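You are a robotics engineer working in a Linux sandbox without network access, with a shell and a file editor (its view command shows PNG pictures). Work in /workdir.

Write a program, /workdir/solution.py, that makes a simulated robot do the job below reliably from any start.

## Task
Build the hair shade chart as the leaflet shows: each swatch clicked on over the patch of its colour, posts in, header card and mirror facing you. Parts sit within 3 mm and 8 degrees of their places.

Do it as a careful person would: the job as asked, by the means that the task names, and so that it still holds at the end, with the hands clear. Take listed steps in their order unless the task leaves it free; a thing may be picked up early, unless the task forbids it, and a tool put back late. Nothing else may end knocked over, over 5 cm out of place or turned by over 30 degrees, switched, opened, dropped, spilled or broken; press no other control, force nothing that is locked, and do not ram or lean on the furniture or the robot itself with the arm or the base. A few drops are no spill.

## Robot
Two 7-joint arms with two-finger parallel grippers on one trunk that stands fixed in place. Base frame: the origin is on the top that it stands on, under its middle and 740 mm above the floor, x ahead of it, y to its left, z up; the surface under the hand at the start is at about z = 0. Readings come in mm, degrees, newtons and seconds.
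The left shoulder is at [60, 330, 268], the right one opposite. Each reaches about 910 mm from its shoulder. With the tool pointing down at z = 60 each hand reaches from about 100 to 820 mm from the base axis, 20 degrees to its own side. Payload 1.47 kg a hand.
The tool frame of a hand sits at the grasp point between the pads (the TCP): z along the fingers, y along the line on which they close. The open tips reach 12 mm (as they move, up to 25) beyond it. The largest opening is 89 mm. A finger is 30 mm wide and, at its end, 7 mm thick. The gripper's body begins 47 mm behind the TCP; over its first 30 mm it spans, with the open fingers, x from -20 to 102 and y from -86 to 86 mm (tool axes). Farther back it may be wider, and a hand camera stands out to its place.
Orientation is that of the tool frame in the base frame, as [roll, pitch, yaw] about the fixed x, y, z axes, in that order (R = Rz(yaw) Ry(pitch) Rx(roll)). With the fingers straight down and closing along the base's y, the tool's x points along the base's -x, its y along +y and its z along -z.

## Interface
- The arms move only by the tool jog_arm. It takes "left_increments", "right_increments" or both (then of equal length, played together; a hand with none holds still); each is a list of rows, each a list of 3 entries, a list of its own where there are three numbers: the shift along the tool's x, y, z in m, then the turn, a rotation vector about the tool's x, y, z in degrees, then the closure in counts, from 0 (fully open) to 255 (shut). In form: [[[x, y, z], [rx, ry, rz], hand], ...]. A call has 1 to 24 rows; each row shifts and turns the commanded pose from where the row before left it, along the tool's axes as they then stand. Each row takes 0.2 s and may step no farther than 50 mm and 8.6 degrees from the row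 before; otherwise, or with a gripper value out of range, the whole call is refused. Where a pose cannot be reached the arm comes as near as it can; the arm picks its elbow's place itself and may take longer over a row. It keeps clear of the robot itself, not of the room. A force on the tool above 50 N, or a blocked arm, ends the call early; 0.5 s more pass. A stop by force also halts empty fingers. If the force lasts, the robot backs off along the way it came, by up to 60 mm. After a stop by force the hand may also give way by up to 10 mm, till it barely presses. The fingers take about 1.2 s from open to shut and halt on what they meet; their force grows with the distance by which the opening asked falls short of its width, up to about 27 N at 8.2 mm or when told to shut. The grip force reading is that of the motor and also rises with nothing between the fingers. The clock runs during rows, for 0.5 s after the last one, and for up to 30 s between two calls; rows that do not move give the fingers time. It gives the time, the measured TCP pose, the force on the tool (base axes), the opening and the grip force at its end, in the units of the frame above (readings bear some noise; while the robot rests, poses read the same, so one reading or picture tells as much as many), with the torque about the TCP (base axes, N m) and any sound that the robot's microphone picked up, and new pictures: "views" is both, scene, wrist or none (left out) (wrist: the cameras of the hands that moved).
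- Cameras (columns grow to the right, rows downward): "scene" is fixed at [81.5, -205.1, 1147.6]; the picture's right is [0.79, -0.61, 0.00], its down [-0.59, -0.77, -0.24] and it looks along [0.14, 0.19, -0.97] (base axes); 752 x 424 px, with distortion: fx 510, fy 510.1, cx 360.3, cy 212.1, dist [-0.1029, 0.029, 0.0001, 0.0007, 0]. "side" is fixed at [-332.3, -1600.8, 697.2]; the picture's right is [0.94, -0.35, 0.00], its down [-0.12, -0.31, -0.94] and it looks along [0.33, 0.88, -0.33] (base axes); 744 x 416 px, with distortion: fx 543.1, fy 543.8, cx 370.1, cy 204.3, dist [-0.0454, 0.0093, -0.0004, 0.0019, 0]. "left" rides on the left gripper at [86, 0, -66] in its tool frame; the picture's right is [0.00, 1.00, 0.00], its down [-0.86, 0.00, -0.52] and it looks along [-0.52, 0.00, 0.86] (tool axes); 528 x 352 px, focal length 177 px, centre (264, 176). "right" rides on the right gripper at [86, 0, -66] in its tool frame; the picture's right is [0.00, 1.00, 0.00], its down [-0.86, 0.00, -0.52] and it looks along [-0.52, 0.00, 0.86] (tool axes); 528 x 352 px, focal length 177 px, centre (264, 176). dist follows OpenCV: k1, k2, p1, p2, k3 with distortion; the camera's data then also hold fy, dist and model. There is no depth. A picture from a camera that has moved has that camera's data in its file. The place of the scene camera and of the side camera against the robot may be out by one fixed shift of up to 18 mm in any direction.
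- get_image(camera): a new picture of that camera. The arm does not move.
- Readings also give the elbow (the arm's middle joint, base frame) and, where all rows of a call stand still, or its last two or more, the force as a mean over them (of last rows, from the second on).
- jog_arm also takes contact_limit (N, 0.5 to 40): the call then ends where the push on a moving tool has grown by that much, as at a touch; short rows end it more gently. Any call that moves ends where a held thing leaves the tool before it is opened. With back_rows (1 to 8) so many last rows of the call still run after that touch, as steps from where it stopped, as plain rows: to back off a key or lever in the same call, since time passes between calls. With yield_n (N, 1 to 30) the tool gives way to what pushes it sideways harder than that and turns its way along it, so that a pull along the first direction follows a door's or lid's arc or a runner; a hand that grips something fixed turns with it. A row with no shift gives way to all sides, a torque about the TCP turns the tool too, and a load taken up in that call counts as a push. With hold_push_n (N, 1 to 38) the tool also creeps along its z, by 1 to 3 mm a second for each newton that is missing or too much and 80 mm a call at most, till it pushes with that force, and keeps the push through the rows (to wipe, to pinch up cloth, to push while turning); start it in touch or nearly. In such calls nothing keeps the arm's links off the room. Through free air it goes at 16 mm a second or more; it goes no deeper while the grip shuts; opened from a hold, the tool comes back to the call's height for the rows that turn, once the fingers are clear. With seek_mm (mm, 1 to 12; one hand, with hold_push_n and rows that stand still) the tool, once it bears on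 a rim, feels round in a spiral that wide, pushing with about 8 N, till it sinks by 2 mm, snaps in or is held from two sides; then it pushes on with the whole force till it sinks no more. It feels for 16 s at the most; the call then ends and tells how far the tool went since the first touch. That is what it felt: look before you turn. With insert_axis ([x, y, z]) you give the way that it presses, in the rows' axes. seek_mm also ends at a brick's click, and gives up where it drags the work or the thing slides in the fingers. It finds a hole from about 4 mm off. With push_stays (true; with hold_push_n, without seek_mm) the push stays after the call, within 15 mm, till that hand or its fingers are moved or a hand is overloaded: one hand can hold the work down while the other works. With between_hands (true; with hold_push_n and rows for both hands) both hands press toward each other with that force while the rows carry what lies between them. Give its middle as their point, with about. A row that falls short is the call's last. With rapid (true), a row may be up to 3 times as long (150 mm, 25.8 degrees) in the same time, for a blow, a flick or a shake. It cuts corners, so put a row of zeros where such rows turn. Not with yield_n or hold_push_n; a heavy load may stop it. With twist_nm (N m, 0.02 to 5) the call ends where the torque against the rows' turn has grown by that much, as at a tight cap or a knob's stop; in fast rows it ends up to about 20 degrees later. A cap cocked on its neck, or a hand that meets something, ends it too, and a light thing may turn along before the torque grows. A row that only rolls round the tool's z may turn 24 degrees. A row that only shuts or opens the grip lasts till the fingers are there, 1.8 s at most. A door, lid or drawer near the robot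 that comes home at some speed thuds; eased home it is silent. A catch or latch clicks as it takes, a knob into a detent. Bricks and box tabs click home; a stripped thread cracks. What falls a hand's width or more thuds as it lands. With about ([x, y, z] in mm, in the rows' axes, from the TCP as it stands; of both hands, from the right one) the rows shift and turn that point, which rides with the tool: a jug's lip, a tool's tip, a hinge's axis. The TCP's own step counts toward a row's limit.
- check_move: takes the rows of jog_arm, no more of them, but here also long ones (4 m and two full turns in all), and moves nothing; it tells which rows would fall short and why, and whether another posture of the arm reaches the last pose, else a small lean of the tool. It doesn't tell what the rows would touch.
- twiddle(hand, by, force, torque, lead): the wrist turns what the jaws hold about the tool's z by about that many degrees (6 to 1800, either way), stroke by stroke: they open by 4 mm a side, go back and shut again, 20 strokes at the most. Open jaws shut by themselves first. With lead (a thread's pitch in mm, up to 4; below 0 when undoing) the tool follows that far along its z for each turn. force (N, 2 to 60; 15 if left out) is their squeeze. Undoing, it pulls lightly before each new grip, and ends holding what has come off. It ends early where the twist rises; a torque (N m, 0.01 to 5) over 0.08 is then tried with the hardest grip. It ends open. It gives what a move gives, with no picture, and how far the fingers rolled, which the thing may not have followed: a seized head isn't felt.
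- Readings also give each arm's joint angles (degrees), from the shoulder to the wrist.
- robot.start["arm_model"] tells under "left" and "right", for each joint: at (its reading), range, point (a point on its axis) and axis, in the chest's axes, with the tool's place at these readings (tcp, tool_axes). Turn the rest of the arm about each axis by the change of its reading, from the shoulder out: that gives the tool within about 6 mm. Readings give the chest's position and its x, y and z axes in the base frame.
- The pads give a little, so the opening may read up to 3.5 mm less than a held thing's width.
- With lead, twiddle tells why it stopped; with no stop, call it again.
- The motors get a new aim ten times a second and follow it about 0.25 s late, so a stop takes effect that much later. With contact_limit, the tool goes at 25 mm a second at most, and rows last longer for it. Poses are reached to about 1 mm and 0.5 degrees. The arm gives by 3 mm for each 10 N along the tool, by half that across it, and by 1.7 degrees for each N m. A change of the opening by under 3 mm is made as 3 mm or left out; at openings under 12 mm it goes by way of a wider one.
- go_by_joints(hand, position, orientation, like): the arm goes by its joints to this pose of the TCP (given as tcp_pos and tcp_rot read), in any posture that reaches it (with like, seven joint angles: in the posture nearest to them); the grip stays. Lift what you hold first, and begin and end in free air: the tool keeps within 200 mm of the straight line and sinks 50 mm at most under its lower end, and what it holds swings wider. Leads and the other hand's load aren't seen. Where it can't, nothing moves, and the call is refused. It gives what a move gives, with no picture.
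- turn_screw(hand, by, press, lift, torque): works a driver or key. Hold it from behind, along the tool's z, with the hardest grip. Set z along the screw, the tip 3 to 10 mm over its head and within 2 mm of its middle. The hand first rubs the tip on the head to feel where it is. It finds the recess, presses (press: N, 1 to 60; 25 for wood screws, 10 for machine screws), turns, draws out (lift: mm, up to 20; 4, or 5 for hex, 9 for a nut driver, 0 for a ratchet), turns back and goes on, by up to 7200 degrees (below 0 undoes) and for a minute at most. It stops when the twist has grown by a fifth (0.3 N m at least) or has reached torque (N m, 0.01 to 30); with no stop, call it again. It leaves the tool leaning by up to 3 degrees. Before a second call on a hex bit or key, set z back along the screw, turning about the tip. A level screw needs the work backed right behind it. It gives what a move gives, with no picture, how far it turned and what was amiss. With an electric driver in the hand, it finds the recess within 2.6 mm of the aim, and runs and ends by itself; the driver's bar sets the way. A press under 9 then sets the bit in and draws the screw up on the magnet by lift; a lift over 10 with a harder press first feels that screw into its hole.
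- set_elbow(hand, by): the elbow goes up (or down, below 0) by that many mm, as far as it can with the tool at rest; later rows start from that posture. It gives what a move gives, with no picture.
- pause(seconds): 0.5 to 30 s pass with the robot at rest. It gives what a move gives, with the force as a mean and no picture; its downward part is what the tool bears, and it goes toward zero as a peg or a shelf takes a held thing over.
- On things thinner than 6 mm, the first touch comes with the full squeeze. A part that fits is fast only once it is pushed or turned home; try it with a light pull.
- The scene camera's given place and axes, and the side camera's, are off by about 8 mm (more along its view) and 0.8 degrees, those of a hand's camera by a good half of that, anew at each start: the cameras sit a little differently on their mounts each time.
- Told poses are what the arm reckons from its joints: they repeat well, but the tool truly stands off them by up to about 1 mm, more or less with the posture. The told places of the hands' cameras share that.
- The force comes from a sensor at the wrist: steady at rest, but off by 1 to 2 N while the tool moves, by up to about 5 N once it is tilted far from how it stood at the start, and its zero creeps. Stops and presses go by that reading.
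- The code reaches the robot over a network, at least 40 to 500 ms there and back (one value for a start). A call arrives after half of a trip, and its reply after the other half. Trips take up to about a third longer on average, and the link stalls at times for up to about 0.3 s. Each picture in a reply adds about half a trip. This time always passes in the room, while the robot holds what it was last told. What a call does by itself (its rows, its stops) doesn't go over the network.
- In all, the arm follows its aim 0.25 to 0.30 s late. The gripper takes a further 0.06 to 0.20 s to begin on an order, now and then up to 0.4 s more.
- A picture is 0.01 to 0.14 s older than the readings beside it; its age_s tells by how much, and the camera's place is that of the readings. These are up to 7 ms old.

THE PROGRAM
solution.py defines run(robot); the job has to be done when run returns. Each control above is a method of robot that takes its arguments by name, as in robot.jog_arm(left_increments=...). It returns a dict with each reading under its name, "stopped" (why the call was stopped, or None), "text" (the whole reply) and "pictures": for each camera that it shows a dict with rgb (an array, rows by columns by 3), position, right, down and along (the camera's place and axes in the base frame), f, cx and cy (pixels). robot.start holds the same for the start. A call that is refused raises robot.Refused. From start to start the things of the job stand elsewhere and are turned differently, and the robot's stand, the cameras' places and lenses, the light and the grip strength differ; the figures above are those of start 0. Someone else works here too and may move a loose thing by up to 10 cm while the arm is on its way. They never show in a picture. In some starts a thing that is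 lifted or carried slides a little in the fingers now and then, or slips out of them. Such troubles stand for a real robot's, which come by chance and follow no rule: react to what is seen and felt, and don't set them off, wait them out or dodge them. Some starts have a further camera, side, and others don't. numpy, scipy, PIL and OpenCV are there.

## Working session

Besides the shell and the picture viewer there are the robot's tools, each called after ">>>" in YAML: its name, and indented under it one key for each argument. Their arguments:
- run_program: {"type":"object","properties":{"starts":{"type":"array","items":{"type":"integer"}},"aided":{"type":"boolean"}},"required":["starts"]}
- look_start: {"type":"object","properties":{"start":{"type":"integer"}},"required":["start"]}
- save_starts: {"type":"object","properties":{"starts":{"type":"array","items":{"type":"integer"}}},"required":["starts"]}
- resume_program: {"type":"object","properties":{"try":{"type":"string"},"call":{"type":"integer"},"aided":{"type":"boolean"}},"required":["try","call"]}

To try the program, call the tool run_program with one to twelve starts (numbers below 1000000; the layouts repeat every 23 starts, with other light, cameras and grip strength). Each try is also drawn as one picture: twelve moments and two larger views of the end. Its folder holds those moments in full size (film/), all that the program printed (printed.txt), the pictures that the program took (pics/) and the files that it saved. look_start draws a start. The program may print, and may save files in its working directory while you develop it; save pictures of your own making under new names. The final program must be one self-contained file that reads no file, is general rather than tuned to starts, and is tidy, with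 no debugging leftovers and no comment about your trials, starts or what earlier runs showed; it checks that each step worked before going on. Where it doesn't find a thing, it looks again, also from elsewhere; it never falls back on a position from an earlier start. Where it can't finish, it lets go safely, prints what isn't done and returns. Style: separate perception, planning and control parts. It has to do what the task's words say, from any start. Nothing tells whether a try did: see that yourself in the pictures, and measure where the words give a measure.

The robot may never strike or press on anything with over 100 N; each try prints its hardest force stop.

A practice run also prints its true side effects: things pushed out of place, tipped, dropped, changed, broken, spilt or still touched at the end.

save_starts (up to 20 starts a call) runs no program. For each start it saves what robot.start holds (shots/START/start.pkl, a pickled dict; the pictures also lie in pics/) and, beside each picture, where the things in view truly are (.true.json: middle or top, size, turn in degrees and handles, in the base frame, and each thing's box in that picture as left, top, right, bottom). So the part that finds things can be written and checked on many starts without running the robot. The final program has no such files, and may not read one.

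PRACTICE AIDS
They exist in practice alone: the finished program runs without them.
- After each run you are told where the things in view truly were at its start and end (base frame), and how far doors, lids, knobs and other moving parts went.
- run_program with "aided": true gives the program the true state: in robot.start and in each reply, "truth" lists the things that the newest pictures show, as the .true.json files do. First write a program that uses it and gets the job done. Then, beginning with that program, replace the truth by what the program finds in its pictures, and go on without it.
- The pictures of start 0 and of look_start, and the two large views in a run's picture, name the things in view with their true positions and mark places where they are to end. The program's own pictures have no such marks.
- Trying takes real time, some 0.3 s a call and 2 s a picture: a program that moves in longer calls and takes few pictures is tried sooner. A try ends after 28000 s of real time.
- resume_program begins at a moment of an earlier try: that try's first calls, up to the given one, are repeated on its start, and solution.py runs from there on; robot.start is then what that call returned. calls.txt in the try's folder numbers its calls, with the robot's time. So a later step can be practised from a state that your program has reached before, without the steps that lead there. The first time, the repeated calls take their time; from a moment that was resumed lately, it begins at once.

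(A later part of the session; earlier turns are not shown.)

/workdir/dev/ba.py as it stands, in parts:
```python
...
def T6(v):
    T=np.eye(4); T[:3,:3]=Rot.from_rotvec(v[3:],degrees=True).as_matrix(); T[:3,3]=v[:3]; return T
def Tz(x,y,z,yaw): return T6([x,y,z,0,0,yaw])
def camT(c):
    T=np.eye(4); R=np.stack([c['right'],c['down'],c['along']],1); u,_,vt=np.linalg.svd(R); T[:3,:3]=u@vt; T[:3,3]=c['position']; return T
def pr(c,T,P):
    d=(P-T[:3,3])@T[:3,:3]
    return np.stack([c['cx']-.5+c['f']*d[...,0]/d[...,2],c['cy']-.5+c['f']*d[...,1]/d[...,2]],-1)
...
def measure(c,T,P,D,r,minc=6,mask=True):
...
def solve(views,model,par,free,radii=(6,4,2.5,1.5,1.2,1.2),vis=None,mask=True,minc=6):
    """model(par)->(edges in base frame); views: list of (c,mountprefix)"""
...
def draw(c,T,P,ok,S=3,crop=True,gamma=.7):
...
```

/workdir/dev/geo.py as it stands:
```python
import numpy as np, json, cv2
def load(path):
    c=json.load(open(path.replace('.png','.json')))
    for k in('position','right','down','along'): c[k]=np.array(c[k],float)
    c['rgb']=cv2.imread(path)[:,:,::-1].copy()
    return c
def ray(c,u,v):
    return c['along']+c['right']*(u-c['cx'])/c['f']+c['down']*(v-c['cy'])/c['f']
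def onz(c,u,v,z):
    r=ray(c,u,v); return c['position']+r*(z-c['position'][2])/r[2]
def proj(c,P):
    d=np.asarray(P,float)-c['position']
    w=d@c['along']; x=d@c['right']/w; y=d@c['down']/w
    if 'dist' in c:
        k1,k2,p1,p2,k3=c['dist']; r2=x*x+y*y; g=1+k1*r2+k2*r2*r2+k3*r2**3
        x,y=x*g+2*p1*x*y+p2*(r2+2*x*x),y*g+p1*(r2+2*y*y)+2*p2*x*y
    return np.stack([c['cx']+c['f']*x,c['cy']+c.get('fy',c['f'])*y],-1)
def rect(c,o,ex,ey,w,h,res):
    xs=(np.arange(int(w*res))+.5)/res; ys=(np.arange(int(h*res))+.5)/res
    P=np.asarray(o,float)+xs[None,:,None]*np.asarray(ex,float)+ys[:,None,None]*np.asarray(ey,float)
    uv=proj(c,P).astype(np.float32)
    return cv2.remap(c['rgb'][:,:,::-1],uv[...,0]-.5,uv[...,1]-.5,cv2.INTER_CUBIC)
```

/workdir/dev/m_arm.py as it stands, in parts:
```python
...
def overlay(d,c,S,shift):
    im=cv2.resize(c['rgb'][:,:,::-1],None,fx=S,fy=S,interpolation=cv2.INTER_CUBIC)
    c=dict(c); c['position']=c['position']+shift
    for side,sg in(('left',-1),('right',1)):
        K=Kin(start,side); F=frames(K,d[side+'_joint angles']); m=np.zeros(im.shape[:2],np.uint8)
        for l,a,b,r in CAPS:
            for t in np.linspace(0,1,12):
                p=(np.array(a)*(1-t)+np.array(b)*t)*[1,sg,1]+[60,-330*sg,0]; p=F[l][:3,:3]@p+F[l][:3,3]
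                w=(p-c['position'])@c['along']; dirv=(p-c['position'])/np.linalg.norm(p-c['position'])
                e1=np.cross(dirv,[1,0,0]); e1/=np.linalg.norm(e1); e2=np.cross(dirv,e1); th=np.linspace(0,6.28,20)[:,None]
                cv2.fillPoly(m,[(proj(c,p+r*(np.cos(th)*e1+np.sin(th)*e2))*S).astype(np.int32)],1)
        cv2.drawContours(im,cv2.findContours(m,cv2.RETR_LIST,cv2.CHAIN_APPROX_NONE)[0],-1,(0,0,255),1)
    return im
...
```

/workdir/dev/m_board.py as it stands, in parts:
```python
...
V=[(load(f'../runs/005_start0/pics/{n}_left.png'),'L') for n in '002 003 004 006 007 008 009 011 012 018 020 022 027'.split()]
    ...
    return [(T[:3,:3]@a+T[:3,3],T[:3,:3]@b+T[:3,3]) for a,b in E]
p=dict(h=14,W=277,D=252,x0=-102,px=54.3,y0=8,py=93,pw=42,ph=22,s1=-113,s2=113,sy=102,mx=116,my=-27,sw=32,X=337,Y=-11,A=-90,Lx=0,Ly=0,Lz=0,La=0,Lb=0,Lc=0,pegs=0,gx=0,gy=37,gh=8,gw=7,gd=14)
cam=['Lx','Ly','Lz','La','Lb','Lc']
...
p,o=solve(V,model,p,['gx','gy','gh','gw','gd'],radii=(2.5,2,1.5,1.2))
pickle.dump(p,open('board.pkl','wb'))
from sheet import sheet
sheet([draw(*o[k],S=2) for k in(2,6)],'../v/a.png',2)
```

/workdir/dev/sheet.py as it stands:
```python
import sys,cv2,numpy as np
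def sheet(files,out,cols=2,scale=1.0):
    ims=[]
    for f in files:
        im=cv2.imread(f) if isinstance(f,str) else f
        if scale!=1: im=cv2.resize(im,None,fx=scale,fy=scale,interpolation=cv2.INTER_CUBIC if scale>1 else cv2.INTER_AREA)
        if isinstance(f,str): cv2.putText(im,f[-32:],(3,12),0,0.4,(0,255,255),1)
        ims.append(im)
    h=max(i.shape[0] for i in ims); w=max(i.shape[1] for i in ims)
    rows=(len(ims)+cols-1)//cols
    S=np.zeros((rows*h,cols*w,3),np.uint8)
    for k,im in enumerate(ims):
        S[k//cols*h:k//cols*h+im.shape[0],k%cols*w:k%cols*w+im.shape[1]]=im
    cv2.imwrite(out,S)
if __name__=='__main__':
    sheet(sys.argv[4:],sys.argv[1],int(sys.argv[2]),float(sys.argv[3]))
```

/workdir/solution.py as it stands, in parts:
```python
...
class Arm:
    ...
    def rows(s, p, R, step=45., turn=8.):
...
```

View /workdir/v/a.png

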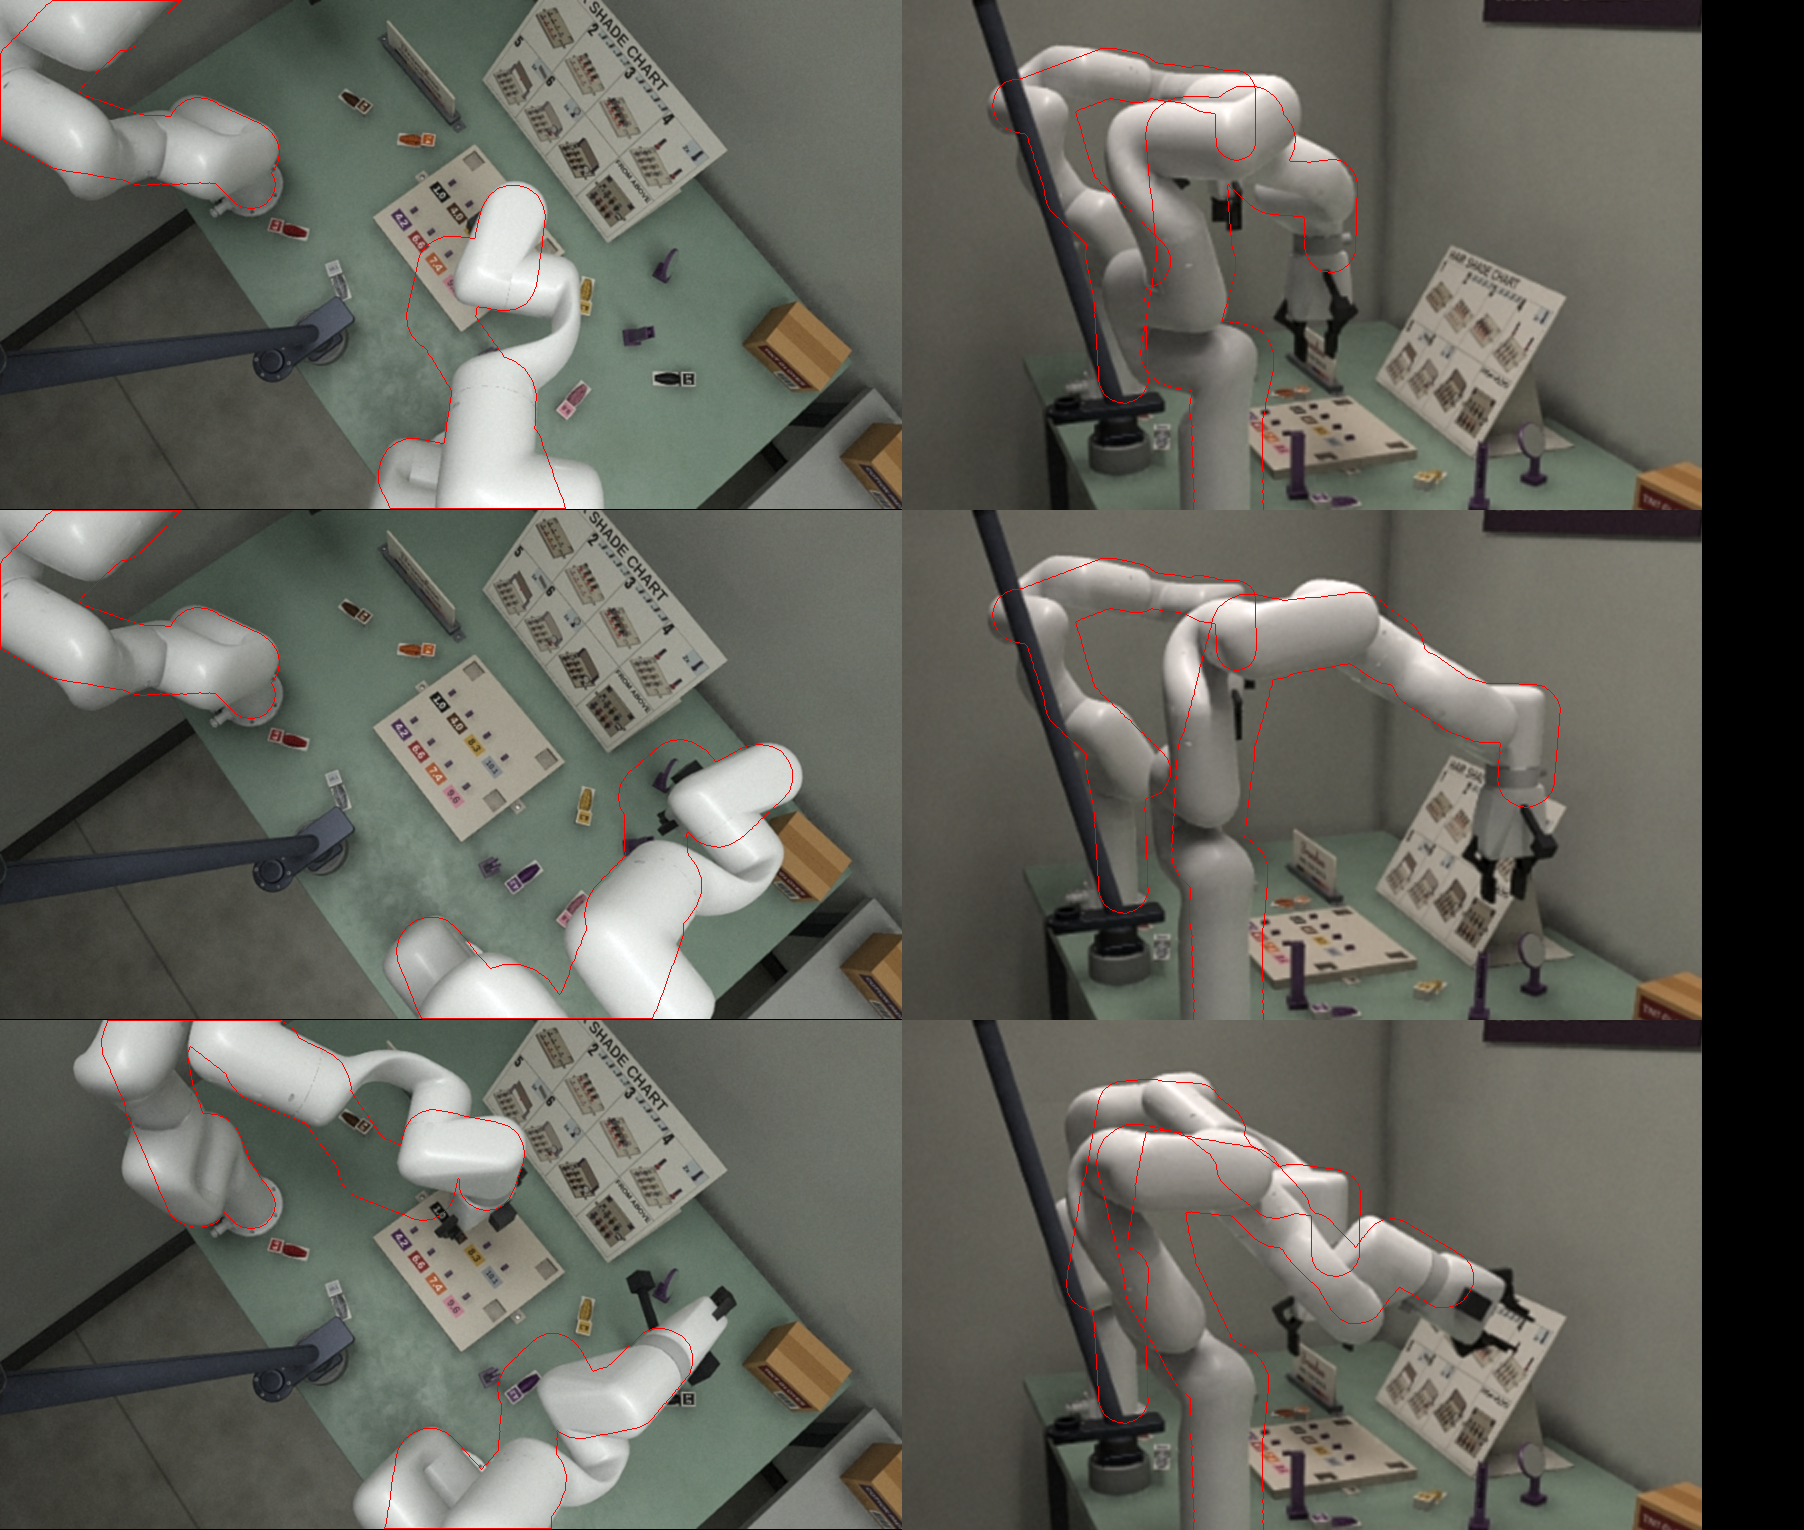

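```bash
cd /workdir
cd dev; cat > m_board2.py <<'E'
from ba import *
import pickle
exec(open('m_board.py').read().split('p=dict(h=14')[0])
p=pickle.load(open('board.pkl','rb'))
VR=[(load(f'../runs/006_start0/pics/{n}_right.png'),'R') for n in '112 115 117 119 122'.split()]
p.update({'R'+k:0 for k in 'xyzabc'},W=276,D=250,x0=-100,px=54,y0=8,py=92,pw=42,ph=22,s1=-113,s2=113,sy=100,mx=113,my=-27,sw=32,pegs=0)
p,_=solve(VR,model,p,['R'+k for k in 'xyzabc'],radii=(8,6,4,3,2,1.5))
p,_=solve(VR,model,p,['R'+k for k in 'xyzabc']+['X','Y','A','h'],radii=(2,1.5))
p,_=solve(VR+V,model,p,[s+k for s in 'LR' for k in 'xyzabc']+['X','Y','A','h'],radii=(2,1.5))
pickle.dump(p,open('cal0.pkl','wb'))
# free poses per view -> shape
W=[]
for i,(c,m) in enumerate(V[:9]+VR):
    for k in 'xyzabc': p[f'v{i}{k}']=p[m+k]
    W.append((c,f'v{i}'))
p,o=solve(W,model,p,[f'v{i}{k}' for i in range(len(W)) for k in 'xyzabc']+['D','x0','px','y0','py','pw','ph','s1','s2','sy','mx','my','sw'],radii=(1.5,1.2,1))
from sheet import sheet
ims=[]
for k,pt in ((3,(113,100)),(4,(113,-27)),(2,(-113,100)),(8,(-113,100)),(6,(-46,-54)),(8,(-100,38)),(3,(62,38)),(2,(62,38))):
    c,T,P,ok=o[k]; B=Tz(p['X'],p['Y'],0,p['A']); c=dict(c); c['position']=T[:3,3]; c['right'],c['down'],c['along']=T[:3,:3].T
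    from geo import rect
    S=7; im=rect(c,(B@[pt[0]-30,pt[1]+30,p['h'],1])[:3],B[:3,0],-B[:3,1],60,60,S)
    for v in(-16,16) if abs(pt[0])>110 else(-4,4):
        cv2.line(im,((30+v)*S,0),((30+v)*S,40),(0,0,255))
    for v in(-16,16) if abs(pt[0])>110 else(-7,7):
        cv2.line(im,(0,(30+v)*S),(40,(30+v)*S),(0,0,255))
    cv2.putText(im,str((np.linalg.inv(B)@T[:,3]-[*pt,p['h'],0])[:3].round()),(5,410),0,.5,(0,0,255))
    ims.append(im)
sheet(ims,'../v/a.png',4)
E
python3 m_board2.py | cut -c1-100,1290-
```

```text
n 3256 mad 0.437
per view [0.3  0.94 0.66 0.32 0.32]
{'Rx': 0.5, 'Ry': -0.5, 'Rz': 2.22, 'Ra': -0.14, 'Rb': 0.52, 'Rc': -0.05}
n 3308 mad 0.159
per view [0.18 0.18 0.17 0.14 0.12]
{'Rx': 1.24, 'Ry': 24.26, 'Rz': -32.57, 'Ra': 0.36, 'Rb': 0.59, 'Rc': -0.29, 'X': 337.16, 'Y': -9.46
n 4356 mad 0.2
per view [0.19 0.18 0.17 0.14 0.12 0.38 0.51 0.42 0.62 0.72 0.4  0.47 0.53 1.07
 0.1  0.26 0.17 0.62]
{'Lx': -1.67, 'Ly': -0.78, 'Lz': -4.6, 'La': -0.17, 'Lb': 0.18, 'Lc': 0.14, 'Rx': 1.23, 'Ry': 25.23,
n 4093 mad 0.119
per view [0.16 0.42 0.05 0.12 0.17 0.15 0.21 0.19 0.12 0.14 0.11 0.11 0.1  0.1 ]
{'v0x': 0.68, 'v0y': -2.19, 'v0z': -5.26, 'v0a': -0.47, 'v0b': -0.13, 'v0c': -0.29, 'v1x': -3.23, 'vsy': 100.25, 'mx': 112.9, 'my': -26.67, 'sw': 31.92}
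```

View /workdir/v/a.png

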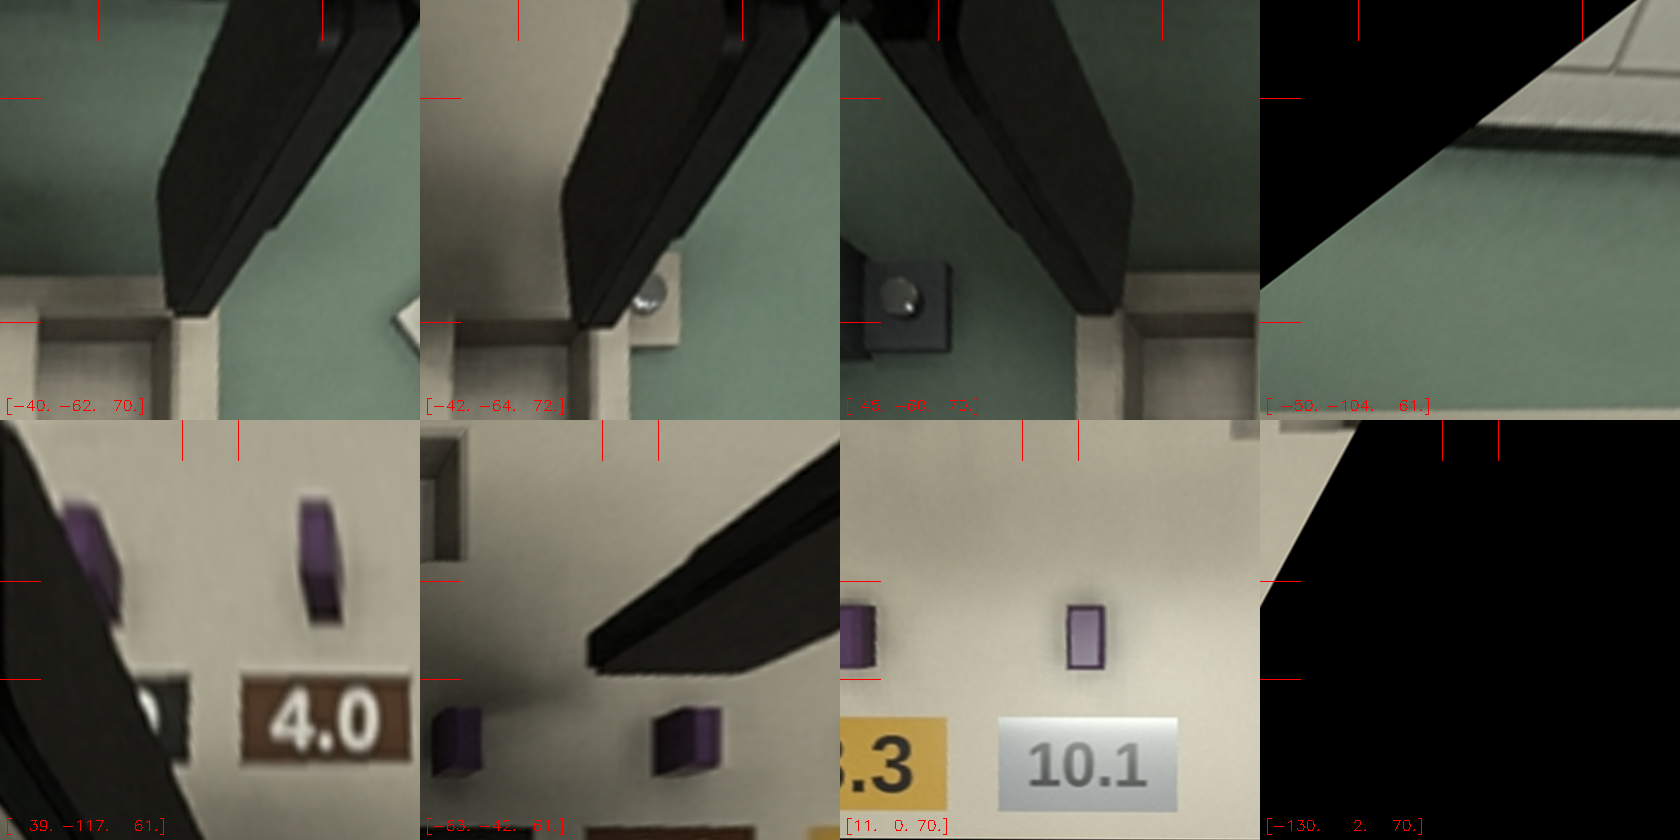

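```bash
cd /workdir/dev; sed -i "s/+\['X','Y','A','h'\]/+['X','Y','A']/; s/sw=32,pegs=0/sw=32,pegs=0,h=18/" m_board2.py; python3 m_board2.py | sed 's/.v[0-9]*[xyzabc].: [-0-9.]*, //g'
```

```text
n 3256 mad 0.439
per view [0.3  0.94 0.65 0.32 0.32]
{'Rx': 0.5, 'Ry': -0.62, 'Rz': 2.42, 'Ra': -0.14, 'Rb': 0.52, 'Rc': -0.05}
n 3309 mad 0.161
per view [0.19 0.18 0.17 0.13 0.1 ]
{'Rx': 1.85, 'Ry': 1.98, 'Rz': 4.13, 'Ra': 0.34, 'Rb': 0.36, 'Rc': 0.03, 'X': 337.07, 'Y': -9.34, 'A': -90.01}
n 8973 mad 0.246
per view [0.21 0.28 0.2  0.17 0.16 0.19 0.21 0.61 0.33 0.23 0.23 0.31 0.31 0.5
 0.43 0.44 1.08 0.23]
{'Lx': -1.4, 'Ly': -0.48, 'Lz': -2.63, 'La': -0.03, 'Lb': 0.21, 'Lc': 0.22, 'Rx': 1.42, 'Ry': 1.53, 'Rz': 3.91, 'Ra': 0.26, 'Rb': 0.4, 'Rc': 0.1, 'X': 336.83, 'Y': -9.51, 'A': -90.08}
n 8188 mad 0.127
per view [0.13 0.09 0.16 0.16 0.15 0.14 0.18 0.1  0.12 0.15 0.14 0.12 0.12 0.1 ]
{'D': 250.13, 'x0': -100.07, 'px': 54.1, 'y0': 7.95, 'py': 92.11, 'pw': 41.8, 'ph': 21.83, 's1': -111.11, 's2': 111.44, 'sy': 100.03, 'mx': 112.93, 'my': -26.92, 'sw': 31.84}
```

View /workdir/v/a.png

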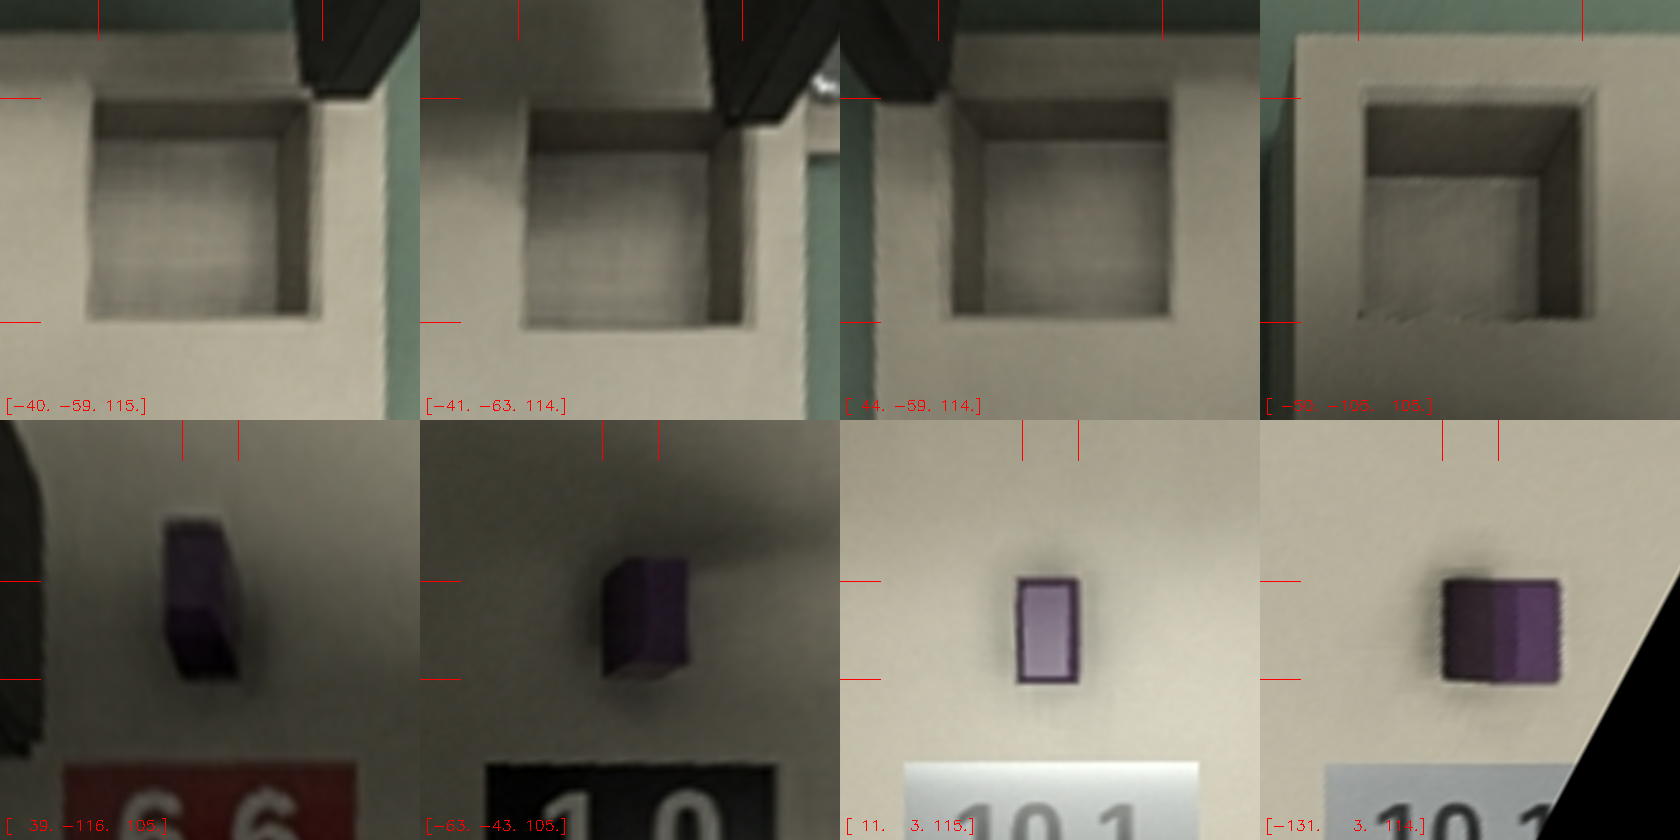

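```bash
cd /workdir
cd dev; cat > m_parts.py <<'E'
from ba import *
import pickle,sys
from geo import rect
from sheet import sheet
cal=pickle.load(open('cal0.pkl','rb'))
def cam(f):
    c=load(f); m='L' if 'left' in f else 'R'; T=camT(c)@T6([cal[m+k] for k in 'xyzabc'])
    c['position']=T[:3,3]; c['right'],c['down'],c['along']=T[:3,:3].T; return c
def plane(f,B,o,ex,ey,w,h,S,g=.55):
    c=cam(f); o=np.array(o,float); ex=np.array(ex,float); ey=np.array(ey,float)
    im=rect(c,(B@[*(o-ex*w/2+ey*h/2),1])[:3],B[:3,:3]@ex,-B[:3,:3]@ey,w,h,S); im=((im/255.)**g*255).astype(np.uint8)
    for a in range(-50,51,10):
        for b in range(-60,61,10): cv2.circle(im,(int((w/2+a)*S),int((h/2-b)*S)),2 if a==0 or b==0 else 1,(0,0,255),-1)
    cv2.putText(im,f[-13:-10].strip('/')+str((np.linalg.inv(B)@[*c['position'],1])[:3].round()),(2,12),0,.4,(0,0,160))
    return im
if __name__=='__main__':
  r6='../runs/006_start0/pics/%s_right.png'; r5='../runs/005_start0/pics/%s.png'
  B=Tz(461,-350,0,-124); X,Y,Z=np.eye(3)
  a=[plane(r6%'079',B,(0,0,104),X,Y,50,50,7),plane(r6%'098',B,(0,0,104),X,Y,50,50,7)]
  a=[np.vstack(a)]
  a+=[plane(r6%'084',B,(11,0,55),Y,Z,50,120,5.8),plane(r6%'082',B,(11,0,55),Y,Z,50,120,5.8),plane(r5%'081_right',B,(0,-8,55),X,Z,50,120,5.8),plane(r5%'082_right',B,(0,-8,55),X,Z,50,120,5.8)]
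  H=max(i.shape[0] for i in a); cv2.imwrite('../v/a.png',np.hstack([np.pad(i,((0,H-i.shape[0]),(0,0),(0,0))) for i in a]))
  import glob
  fs=sorted(glob.glob(r6%'*'))[4:]; ims=[]
  for f in fs[:-5]:
    c=cam(f); T=camT(c); tgt=np.array([461,-350,50]) if f[-13:-10]<'099' else np.array([589,-289,47]); u,v=pr(c,T,tgt).astype(int)
    im=cv2.getRectSubPix(c['rgb'][:,:,::-1].copy(),(110,130),(int(u),int(v))); im=cv2.resize(((im/255.)**.55*255).astype(np.uint8),None,fx=2.3,fy=2.3,interpolation=cv2.INTER_CUBIC); cv2.putText(im,f[-13:-10],(2,12),0,.4,(0,0,160)); ims.append(im)
  sheet(ims,'../v/b.png',7)
E
python3 m_parts.py
```

```text
(no output)
```

View /workdir/v/a.png

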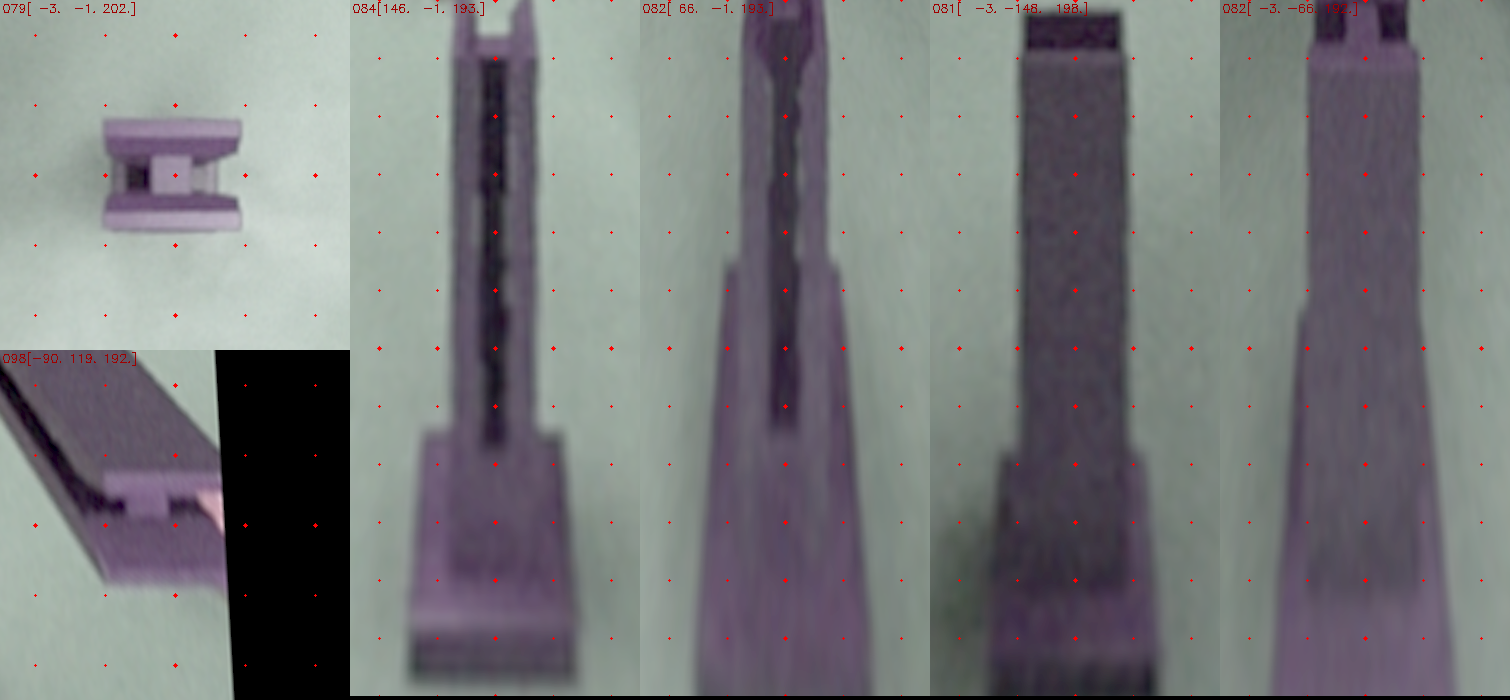

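View /workdir/v/b.png

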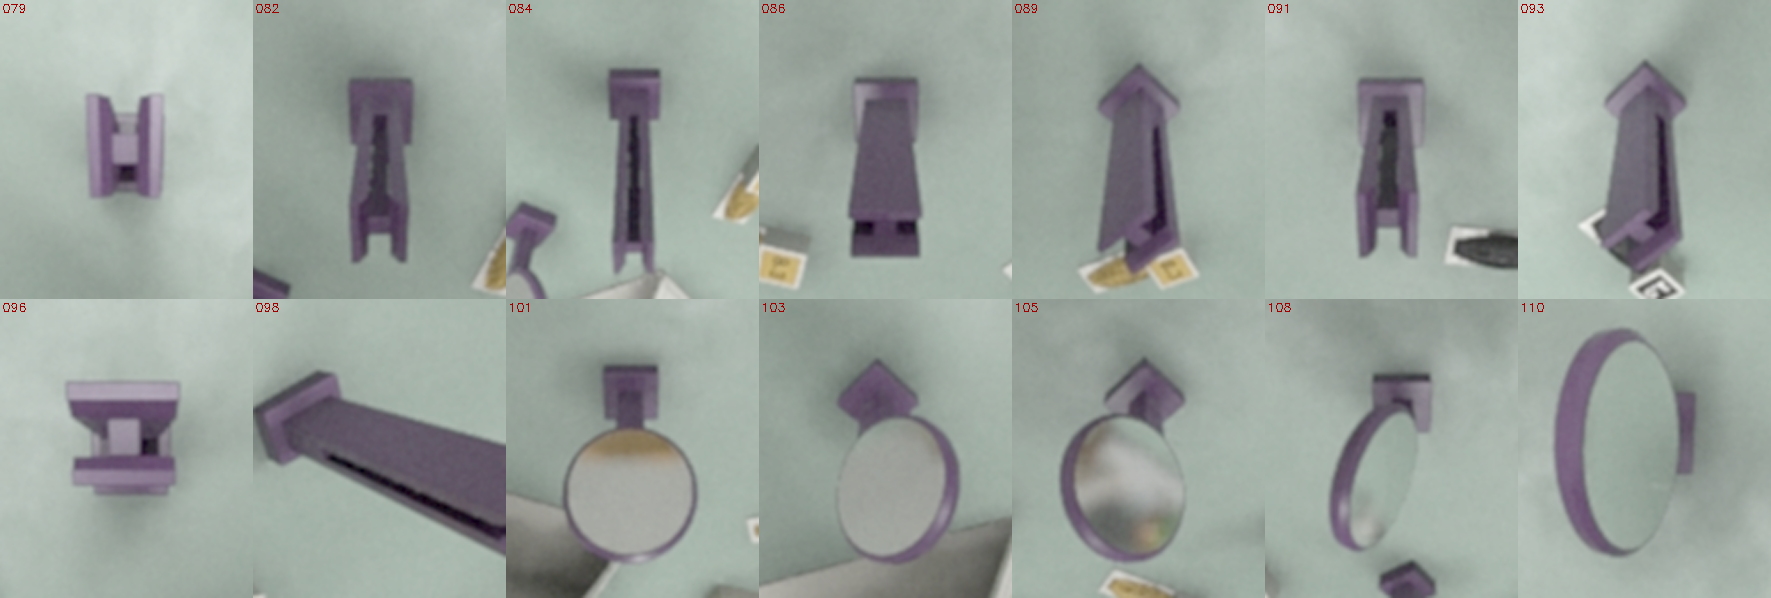

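```bash
cd /workdir
mkdir -p src; cat > src/a_head.py <<'E'
"""Assemble the hair shade chart with a two-armed robot.

The order is the leaflet's: back row of swatches, front row, the two posts, the
header card, the mirror.  The file has five parts: geometry, shapes, perception,
planning and control, with the job itself at the end.

Lengths are in mm and angles in degrees.  A pose is a 4 x 4 matrix.  The frames
of the board and of its parts have x to the right, y to the back and z up, with
the origin on the underside.
"""
import itertools
from dataclasses import dataclass, field

import cv2
import numpy as np
from scipy.optimize import linear_sum_assignment
from scipy.spatial import ConvexHull
from scipy.spatial.transform import Rotation

# =============================================================================
# Geometry
# =============================================================================


def shift(x=0.0, y=0.0, z=0.0):
    pose = np.eye(4)
    pose[:3, 3] = x, y, z
    return pose


def twist(step):
    """The pose for a shift (first three) and a rotation vector (last three)."""
    pose = shift(*step[:3])
    pose[:3, :3] = cv2.Rodrigues(np.radians(np.array(step[3:], float)))[0]
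    return pose


def untwist(pose):
    return np.r_[pose[:3, 3], Rotation.from_matrix(pose[:3, :3]).as_rotvec(degrees=True)]


def turn(x=0.0, y=0.0, z=0.0):
    return twist([0, 0, 0, x, y, z])


def flat(x, y, yaw):
    return twist([x, y, 0, 0, 0, yaw])


def inverse(pose):
    back = np.eye(4)
    back[:3, :3] = pose[:3, :3].T
    back[:3, 3] = -pose[:3, :3].T @ pose[:3, 3]
    return back


def carry(pose, points):
    return np.asarray(points, float) @ pose[:3, :3].T + pose[:3, 3]


def heading(pose):
    return np.degrees(np.arctan2(pose[1, 0], pose[0, 0]))


def apart(first, second):
    """Distance and angle between two poses."""
    step = untwist(inverse(first) @ second)
    return np.linalg.norm(step[:3]), np.linalg.norm(step[3:])


def unit(vectors):
    return vectors / (np.linalg.norm(vectors, axis=-1, keepdims=True) + 1e-12)


def grid(*axes):
    """All combinations of the axes' values, one in each row."""
    return np.stack(np.meshgrid(*axes, indexing='ij'), -1).reshape(-1, len(axes)).astype(float)


def block(xs, ys, zs):
    """Corners of a box; a single number stands for a size about zero."""
    return grid(*[(-side / 2, side / 2) if np.isscalar(side) else side for side in (xs, ys, zs)])


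class Piece:
    """A convex body of one paint.

    Its edges show in a picture as 'outline' (against the background only), as
    'creases' (wherever they face the camera), as 'top' (those of the upper
    face only) or not at all (None).
    """

    def __init__(self, corners, paint, shows='outline'):
        self.corners, self.paint, self.shows = np.asarray(corners, float), paint, shows
        hull = ConvexHull(self.corners)
        self.planes = hull.equations[np.unique(hull.equations.round(5) + 0.0, axis=0, return_index=True)[1]]
        self.edges = []
        for face, neighbours in enumerate(hull.neighbors):
            for opposite, other in enumerate(neighbours):
                normals = hull.equations[[face, other], :3]
                if face < other and normals[0] @ normals[1] < 0.9999:
                    self.edges.append((self.corners[np.delete(hull.simplices[face], opposite)], normals))

    def entry(self, origin, rays):
        """How far along each ray it enters the piece; infinite for a miss."""
        slope = rays @ self.planes[:, :3].T
        reach = -(self.planes[:, :3] @ origin + self.planes[:, 3]) / np.where(slope == 0, 1e-12, slope)
        enters = np.where(slope < 0, reach, 0).max(-1)
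        leaves = np.where(slope >= 0, reach, np.inf).min(-1)
        return np.where(enters < leaves, enters, np.inf)

    def gap(self, points):
        """A lower bound of the distance of points from the piece."""
        return (points @ self.planes[:, :3].T + self.planes[:, 3]).max(-1)


class Solid:
    """A rigid shape made of convex pieces, with sample points along its edges."""

    def __init__(self, pieces, spacing=2.0):
        self.pieces = pieces
        self.corners = np.concatenate([piece.corners for piece in pieces])
        self.paints = sorted({piece.paint for piece in pieces})
        self.middle = (self.corners.min(0) + self.corners.max(0)) / 2
        self.radius = np.linalg.norm(self.corners - self.middle, axis=1).max()
        samples = []
        for piece in pieces:
            for (start, end), normals in piece.edges if piece.shows else ():
                length = np.linalg.norm(end - start)
                if length < 2 or (piece.shows == 'top' and normals[:, 2].max() < 0.99):
                    continue
                count = max(1, int(length / spacing) - 1)
                for share in np.arange(1, count + 1) / (count + 1):
                    samples.append(np.r_[start + share * (end - start), (end - start) / length,
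                                         normals.ravel(), piece.shows == 'outline'])
        self.samples = np.array(samples).reshape(-1, 13)

    def cast(self, origin, rays):
        """Depth and paint number of the first hit of each ray."""
        depths = np.stack([piece.entry(origin, rays) for piece in self.pieces])
        paints = np.array([self.paints.index(piece.paint) for piece in self.pieces])
        return depths.min(0), paints[depths.argmin(0)]

    def seen_edges(self, eye):
        """Points and directions of the edges that show from a place in the solid's frame."""
        points, along = self.samples[:, :3], self.samples[:, 3:6]
        first, second, outline = self.samples[:, 6:9], self.samples[:, 9:12], self.samples[:, 12] > 0
        sight = unit(eye - points)
        front = np.stack([(first * sight).sum(1), (second * sight).sum(1)])
        shown = (front.max(0) > 0.05) & (~outline | (front.min(0) < 0))
        points, along, outline = points[shown], along[shown], outline[shown]
        beside = points + np.where(outline, 1.0, 0.2)[:, None] * unit(first + second)[shown]
        depth = self.cast(eye, beside - eye)[0]
        free = np.where(outline, np.isinf(depth), depth > 0.995)
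        return points[free], along[free]
E
cd dev; cat > m_parts2.py <<'E'
import sys; sys.path.insert(0,'../src')
from a_head import *
import ba, glob
from m_parts import cam
from scipy.optimize import least_squares
from sheet import sheet
def shape_fit(build,par,free,fs,radii=(4,3,2,1.5,1.2),perview=0):
    cs=[cam(f) for f in fs]; Ts=[ba.camT(c) for c in cs]
    x=np.array([par[k] for k in free],float)
    def geo(x):
        p=dict(par); p.update(zip(free,x)); return build(p),flat(p['X'],p['Y'],p['A']),p
    for r in radii:
        S,B,p=geo(x); rows=[];rhs=[];out=[]
        # corner sensitivities
        dC=[]
        for i in range(len(x)):
            y=x.copy(); y[i]+=.05; S2,B2,_=geo(y); dC.append([(carry(B2,b.corners)-carry(B,a.corners))/.05 for a,b in zip(S.pieces,S2.pieces)])
        for vi,(c,T) in enumerate(zip(cs,Ts)):
            P,D=S.seen_edges(carry(inverse(B),T[:3,3])); W=carry(B,P)
            q,n,ok=ba.measure(c,T,W,D@B[:3,:3].T,r,8); out.append((c,T,W,ok))
            for k in np.where(ok)[0]:
                best=None
                for pi,pc in enumerate(S.pieces):
                    if not pc.shows: continue
                    for (a,b),_ in pc.edges:
                        t=(P[k]-a)@(b-a)/((b-a)@(b-a))
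                        if 0<=t<=1 and np.linalg.norm(a+t*(b-a)-P[k])<1e-3:
                            best=(pi,np.argmin(np.linalg.norm(pc.corners-a,axis=1)),np.argmin(np.linalg.norm(pc.corners-b,axis=1)),t); break
                    if best: break
                pi,ia,ib,t=best; dP=np.array([d[pi][ia]*(1-t)+d[pi][ib]*t for d in dC]); u=ba.pr(c,T,W[k])
                ex=np.zeros(2*len(cs)); ex[2*vi:2*vi+2]=(ba.pr(c,T,W[k]+np.eye(3)[:2]*.01)-u)@n[k]/.01
                rows.append(np.r_[(ba.pr(c,T,W[k]+dP*.01)-u)@n[k]/.01,ex]); rhs.append((q[k]-u)@n[k])
        J=np.array(rows); e=np.array(rhs); d=np.zeros(J.shape[1]); reg=np.diag(np.r_[np.full(len(x),.02),np.full(2*len(cs),2.)])
        for _ in range(8):
            w=1/(1+((e-J@d)/max(.25,r/5))**2); d=np.linalg.solve(J.T@(J*w[:,None])+reg,J.T@(w*e))
        x=x+d[:len(x)]
    print('n',len(e),'mad',np.median(np.abs(e-J@d)).round(2),{k:round(float(v),2) for k,v in zip(free,x)})
    return geo(x)[2],out
r6='../runs/006_start0/pics/%s_right.png'; r5='../runs/005_start0/pics/%s.png'
def post(p): return Solid([Piece(block(p['f'],p['f'],(0,p['fh'])),'p'),Piece(block(p['cx'],(-p['cy']/2,-3),(10,p['h'])),'p'),Piece(block(p['cx'],(3,p['cy']/2),(10,p['h'])),'p'),Piece(block(6,7,(10,p['h'])),'p',None)])
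def mirror(p):
    th=np.radians(np.arange(0,360,10)); ring=np.c_[np.cos(th)*p['r'],np.zeros(36),np.sin(th)*p['r']]
    disc=carry(shift(0,p['dy'],p['dz'])@turn(x=-p['t']),np.r_[ring+[0,p['k']/2,0],ring-[0,p['k']/2,0]])
    return Solid([Piece(block(p['f'],p['f'],(0,p['fh'])),'p'),Piece(block(p['sx'],(p['s0'],p['s1']),(10,45)),'p'),Piece(disc,'p')])
def swatch(p):
    return Solid([Piece(block(p['w'],p['l'],(0,p['h'])),'w','creases'),Piece(block(p['lw'],p['ll'],(p['h']-1,p['h']+.05)),'l','top'),Piece(block(p['pw'],(-p['pl'],0),(0,p['ph'])),'w','top')])
ims=[]
p=dict(X=461,Y=-350,A=-124,f=30,fh=12,cx=20,cy=16,h=104); p,o=shape_fit(post,p,list(p),[r6%n for n in '079 082 084 086 089 091 093 096'.split()]); ims+=[ba.draw(*o[k],S=3) for k in(4,5)]
p=dict(X=591,Y=-294,A=21,f=30,fh=12,sx=12,s0=-4,s1=4,r=29,dy=12,dz=66,t=22,k=7); p,o=shape_fit(mirror,p,list(p),[r6%n for n in '101 103 105 108 110'.split()]+[r5%(n+'_right') for n in '085 086 087 088'.split()],radii=(6,5,4,3,2,1.5,1.2)); ims+=[ba.draw(*o[k],S=3) for k in(1,3,7)]
a=np.radians(-46); p=dict(X=377+24.5*np.cos(a),Y=209+24.5*np.sin(a),A=-136,w=26,l=26,h=18,lw=22,ll=22,pw=22,pl=62,ph=2); p,o=shape_fit(swatch,p,list(p),[r5%(n+'_left') for n in '014 015 022 024 026 027 029 004'.split()],radii=(2,2,1.5,1.2,1)); ims+=[ba.draw(*o[k],S=3) for k in(1,3,6)]
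sheet(ims,'../v/a.png',4)
E
time python3 m_parts2.py
```

```text
n 811 mad 0.14 {'X': 461.0, 'Y': -349.29, 'A': -124.31, 'f': 29.53, 'fh': 12.07, 'cx': 19.45, 'cy': 15.64, 'h': 103.25}
n 644 mad 0.16 {'X': 591.6, 'Y': -293.65, 'A': 21.48, 'f': 29.19, 'fh': 11.41, 'sx': 13.23, 's0': -5.19, 's1': 4.0, 'r': 28.85, 'dy': 10.1, 'dz': 66.72, 't': 28.81, 'k': 4.34}
n 1172 mad 0.18 {'X': 393.91, 'Y': 191.9, 'A': -135.67, 'w': 25.85, 'l': 25.99, 'h': 18.12, 'lw': 21.72, 'll': 21.49, 'pw': 22.35, 'pl': 61.77, 'ph': 3.75}
real	0m5.375s
user	0m5.347s
sys	0m0.118s
```

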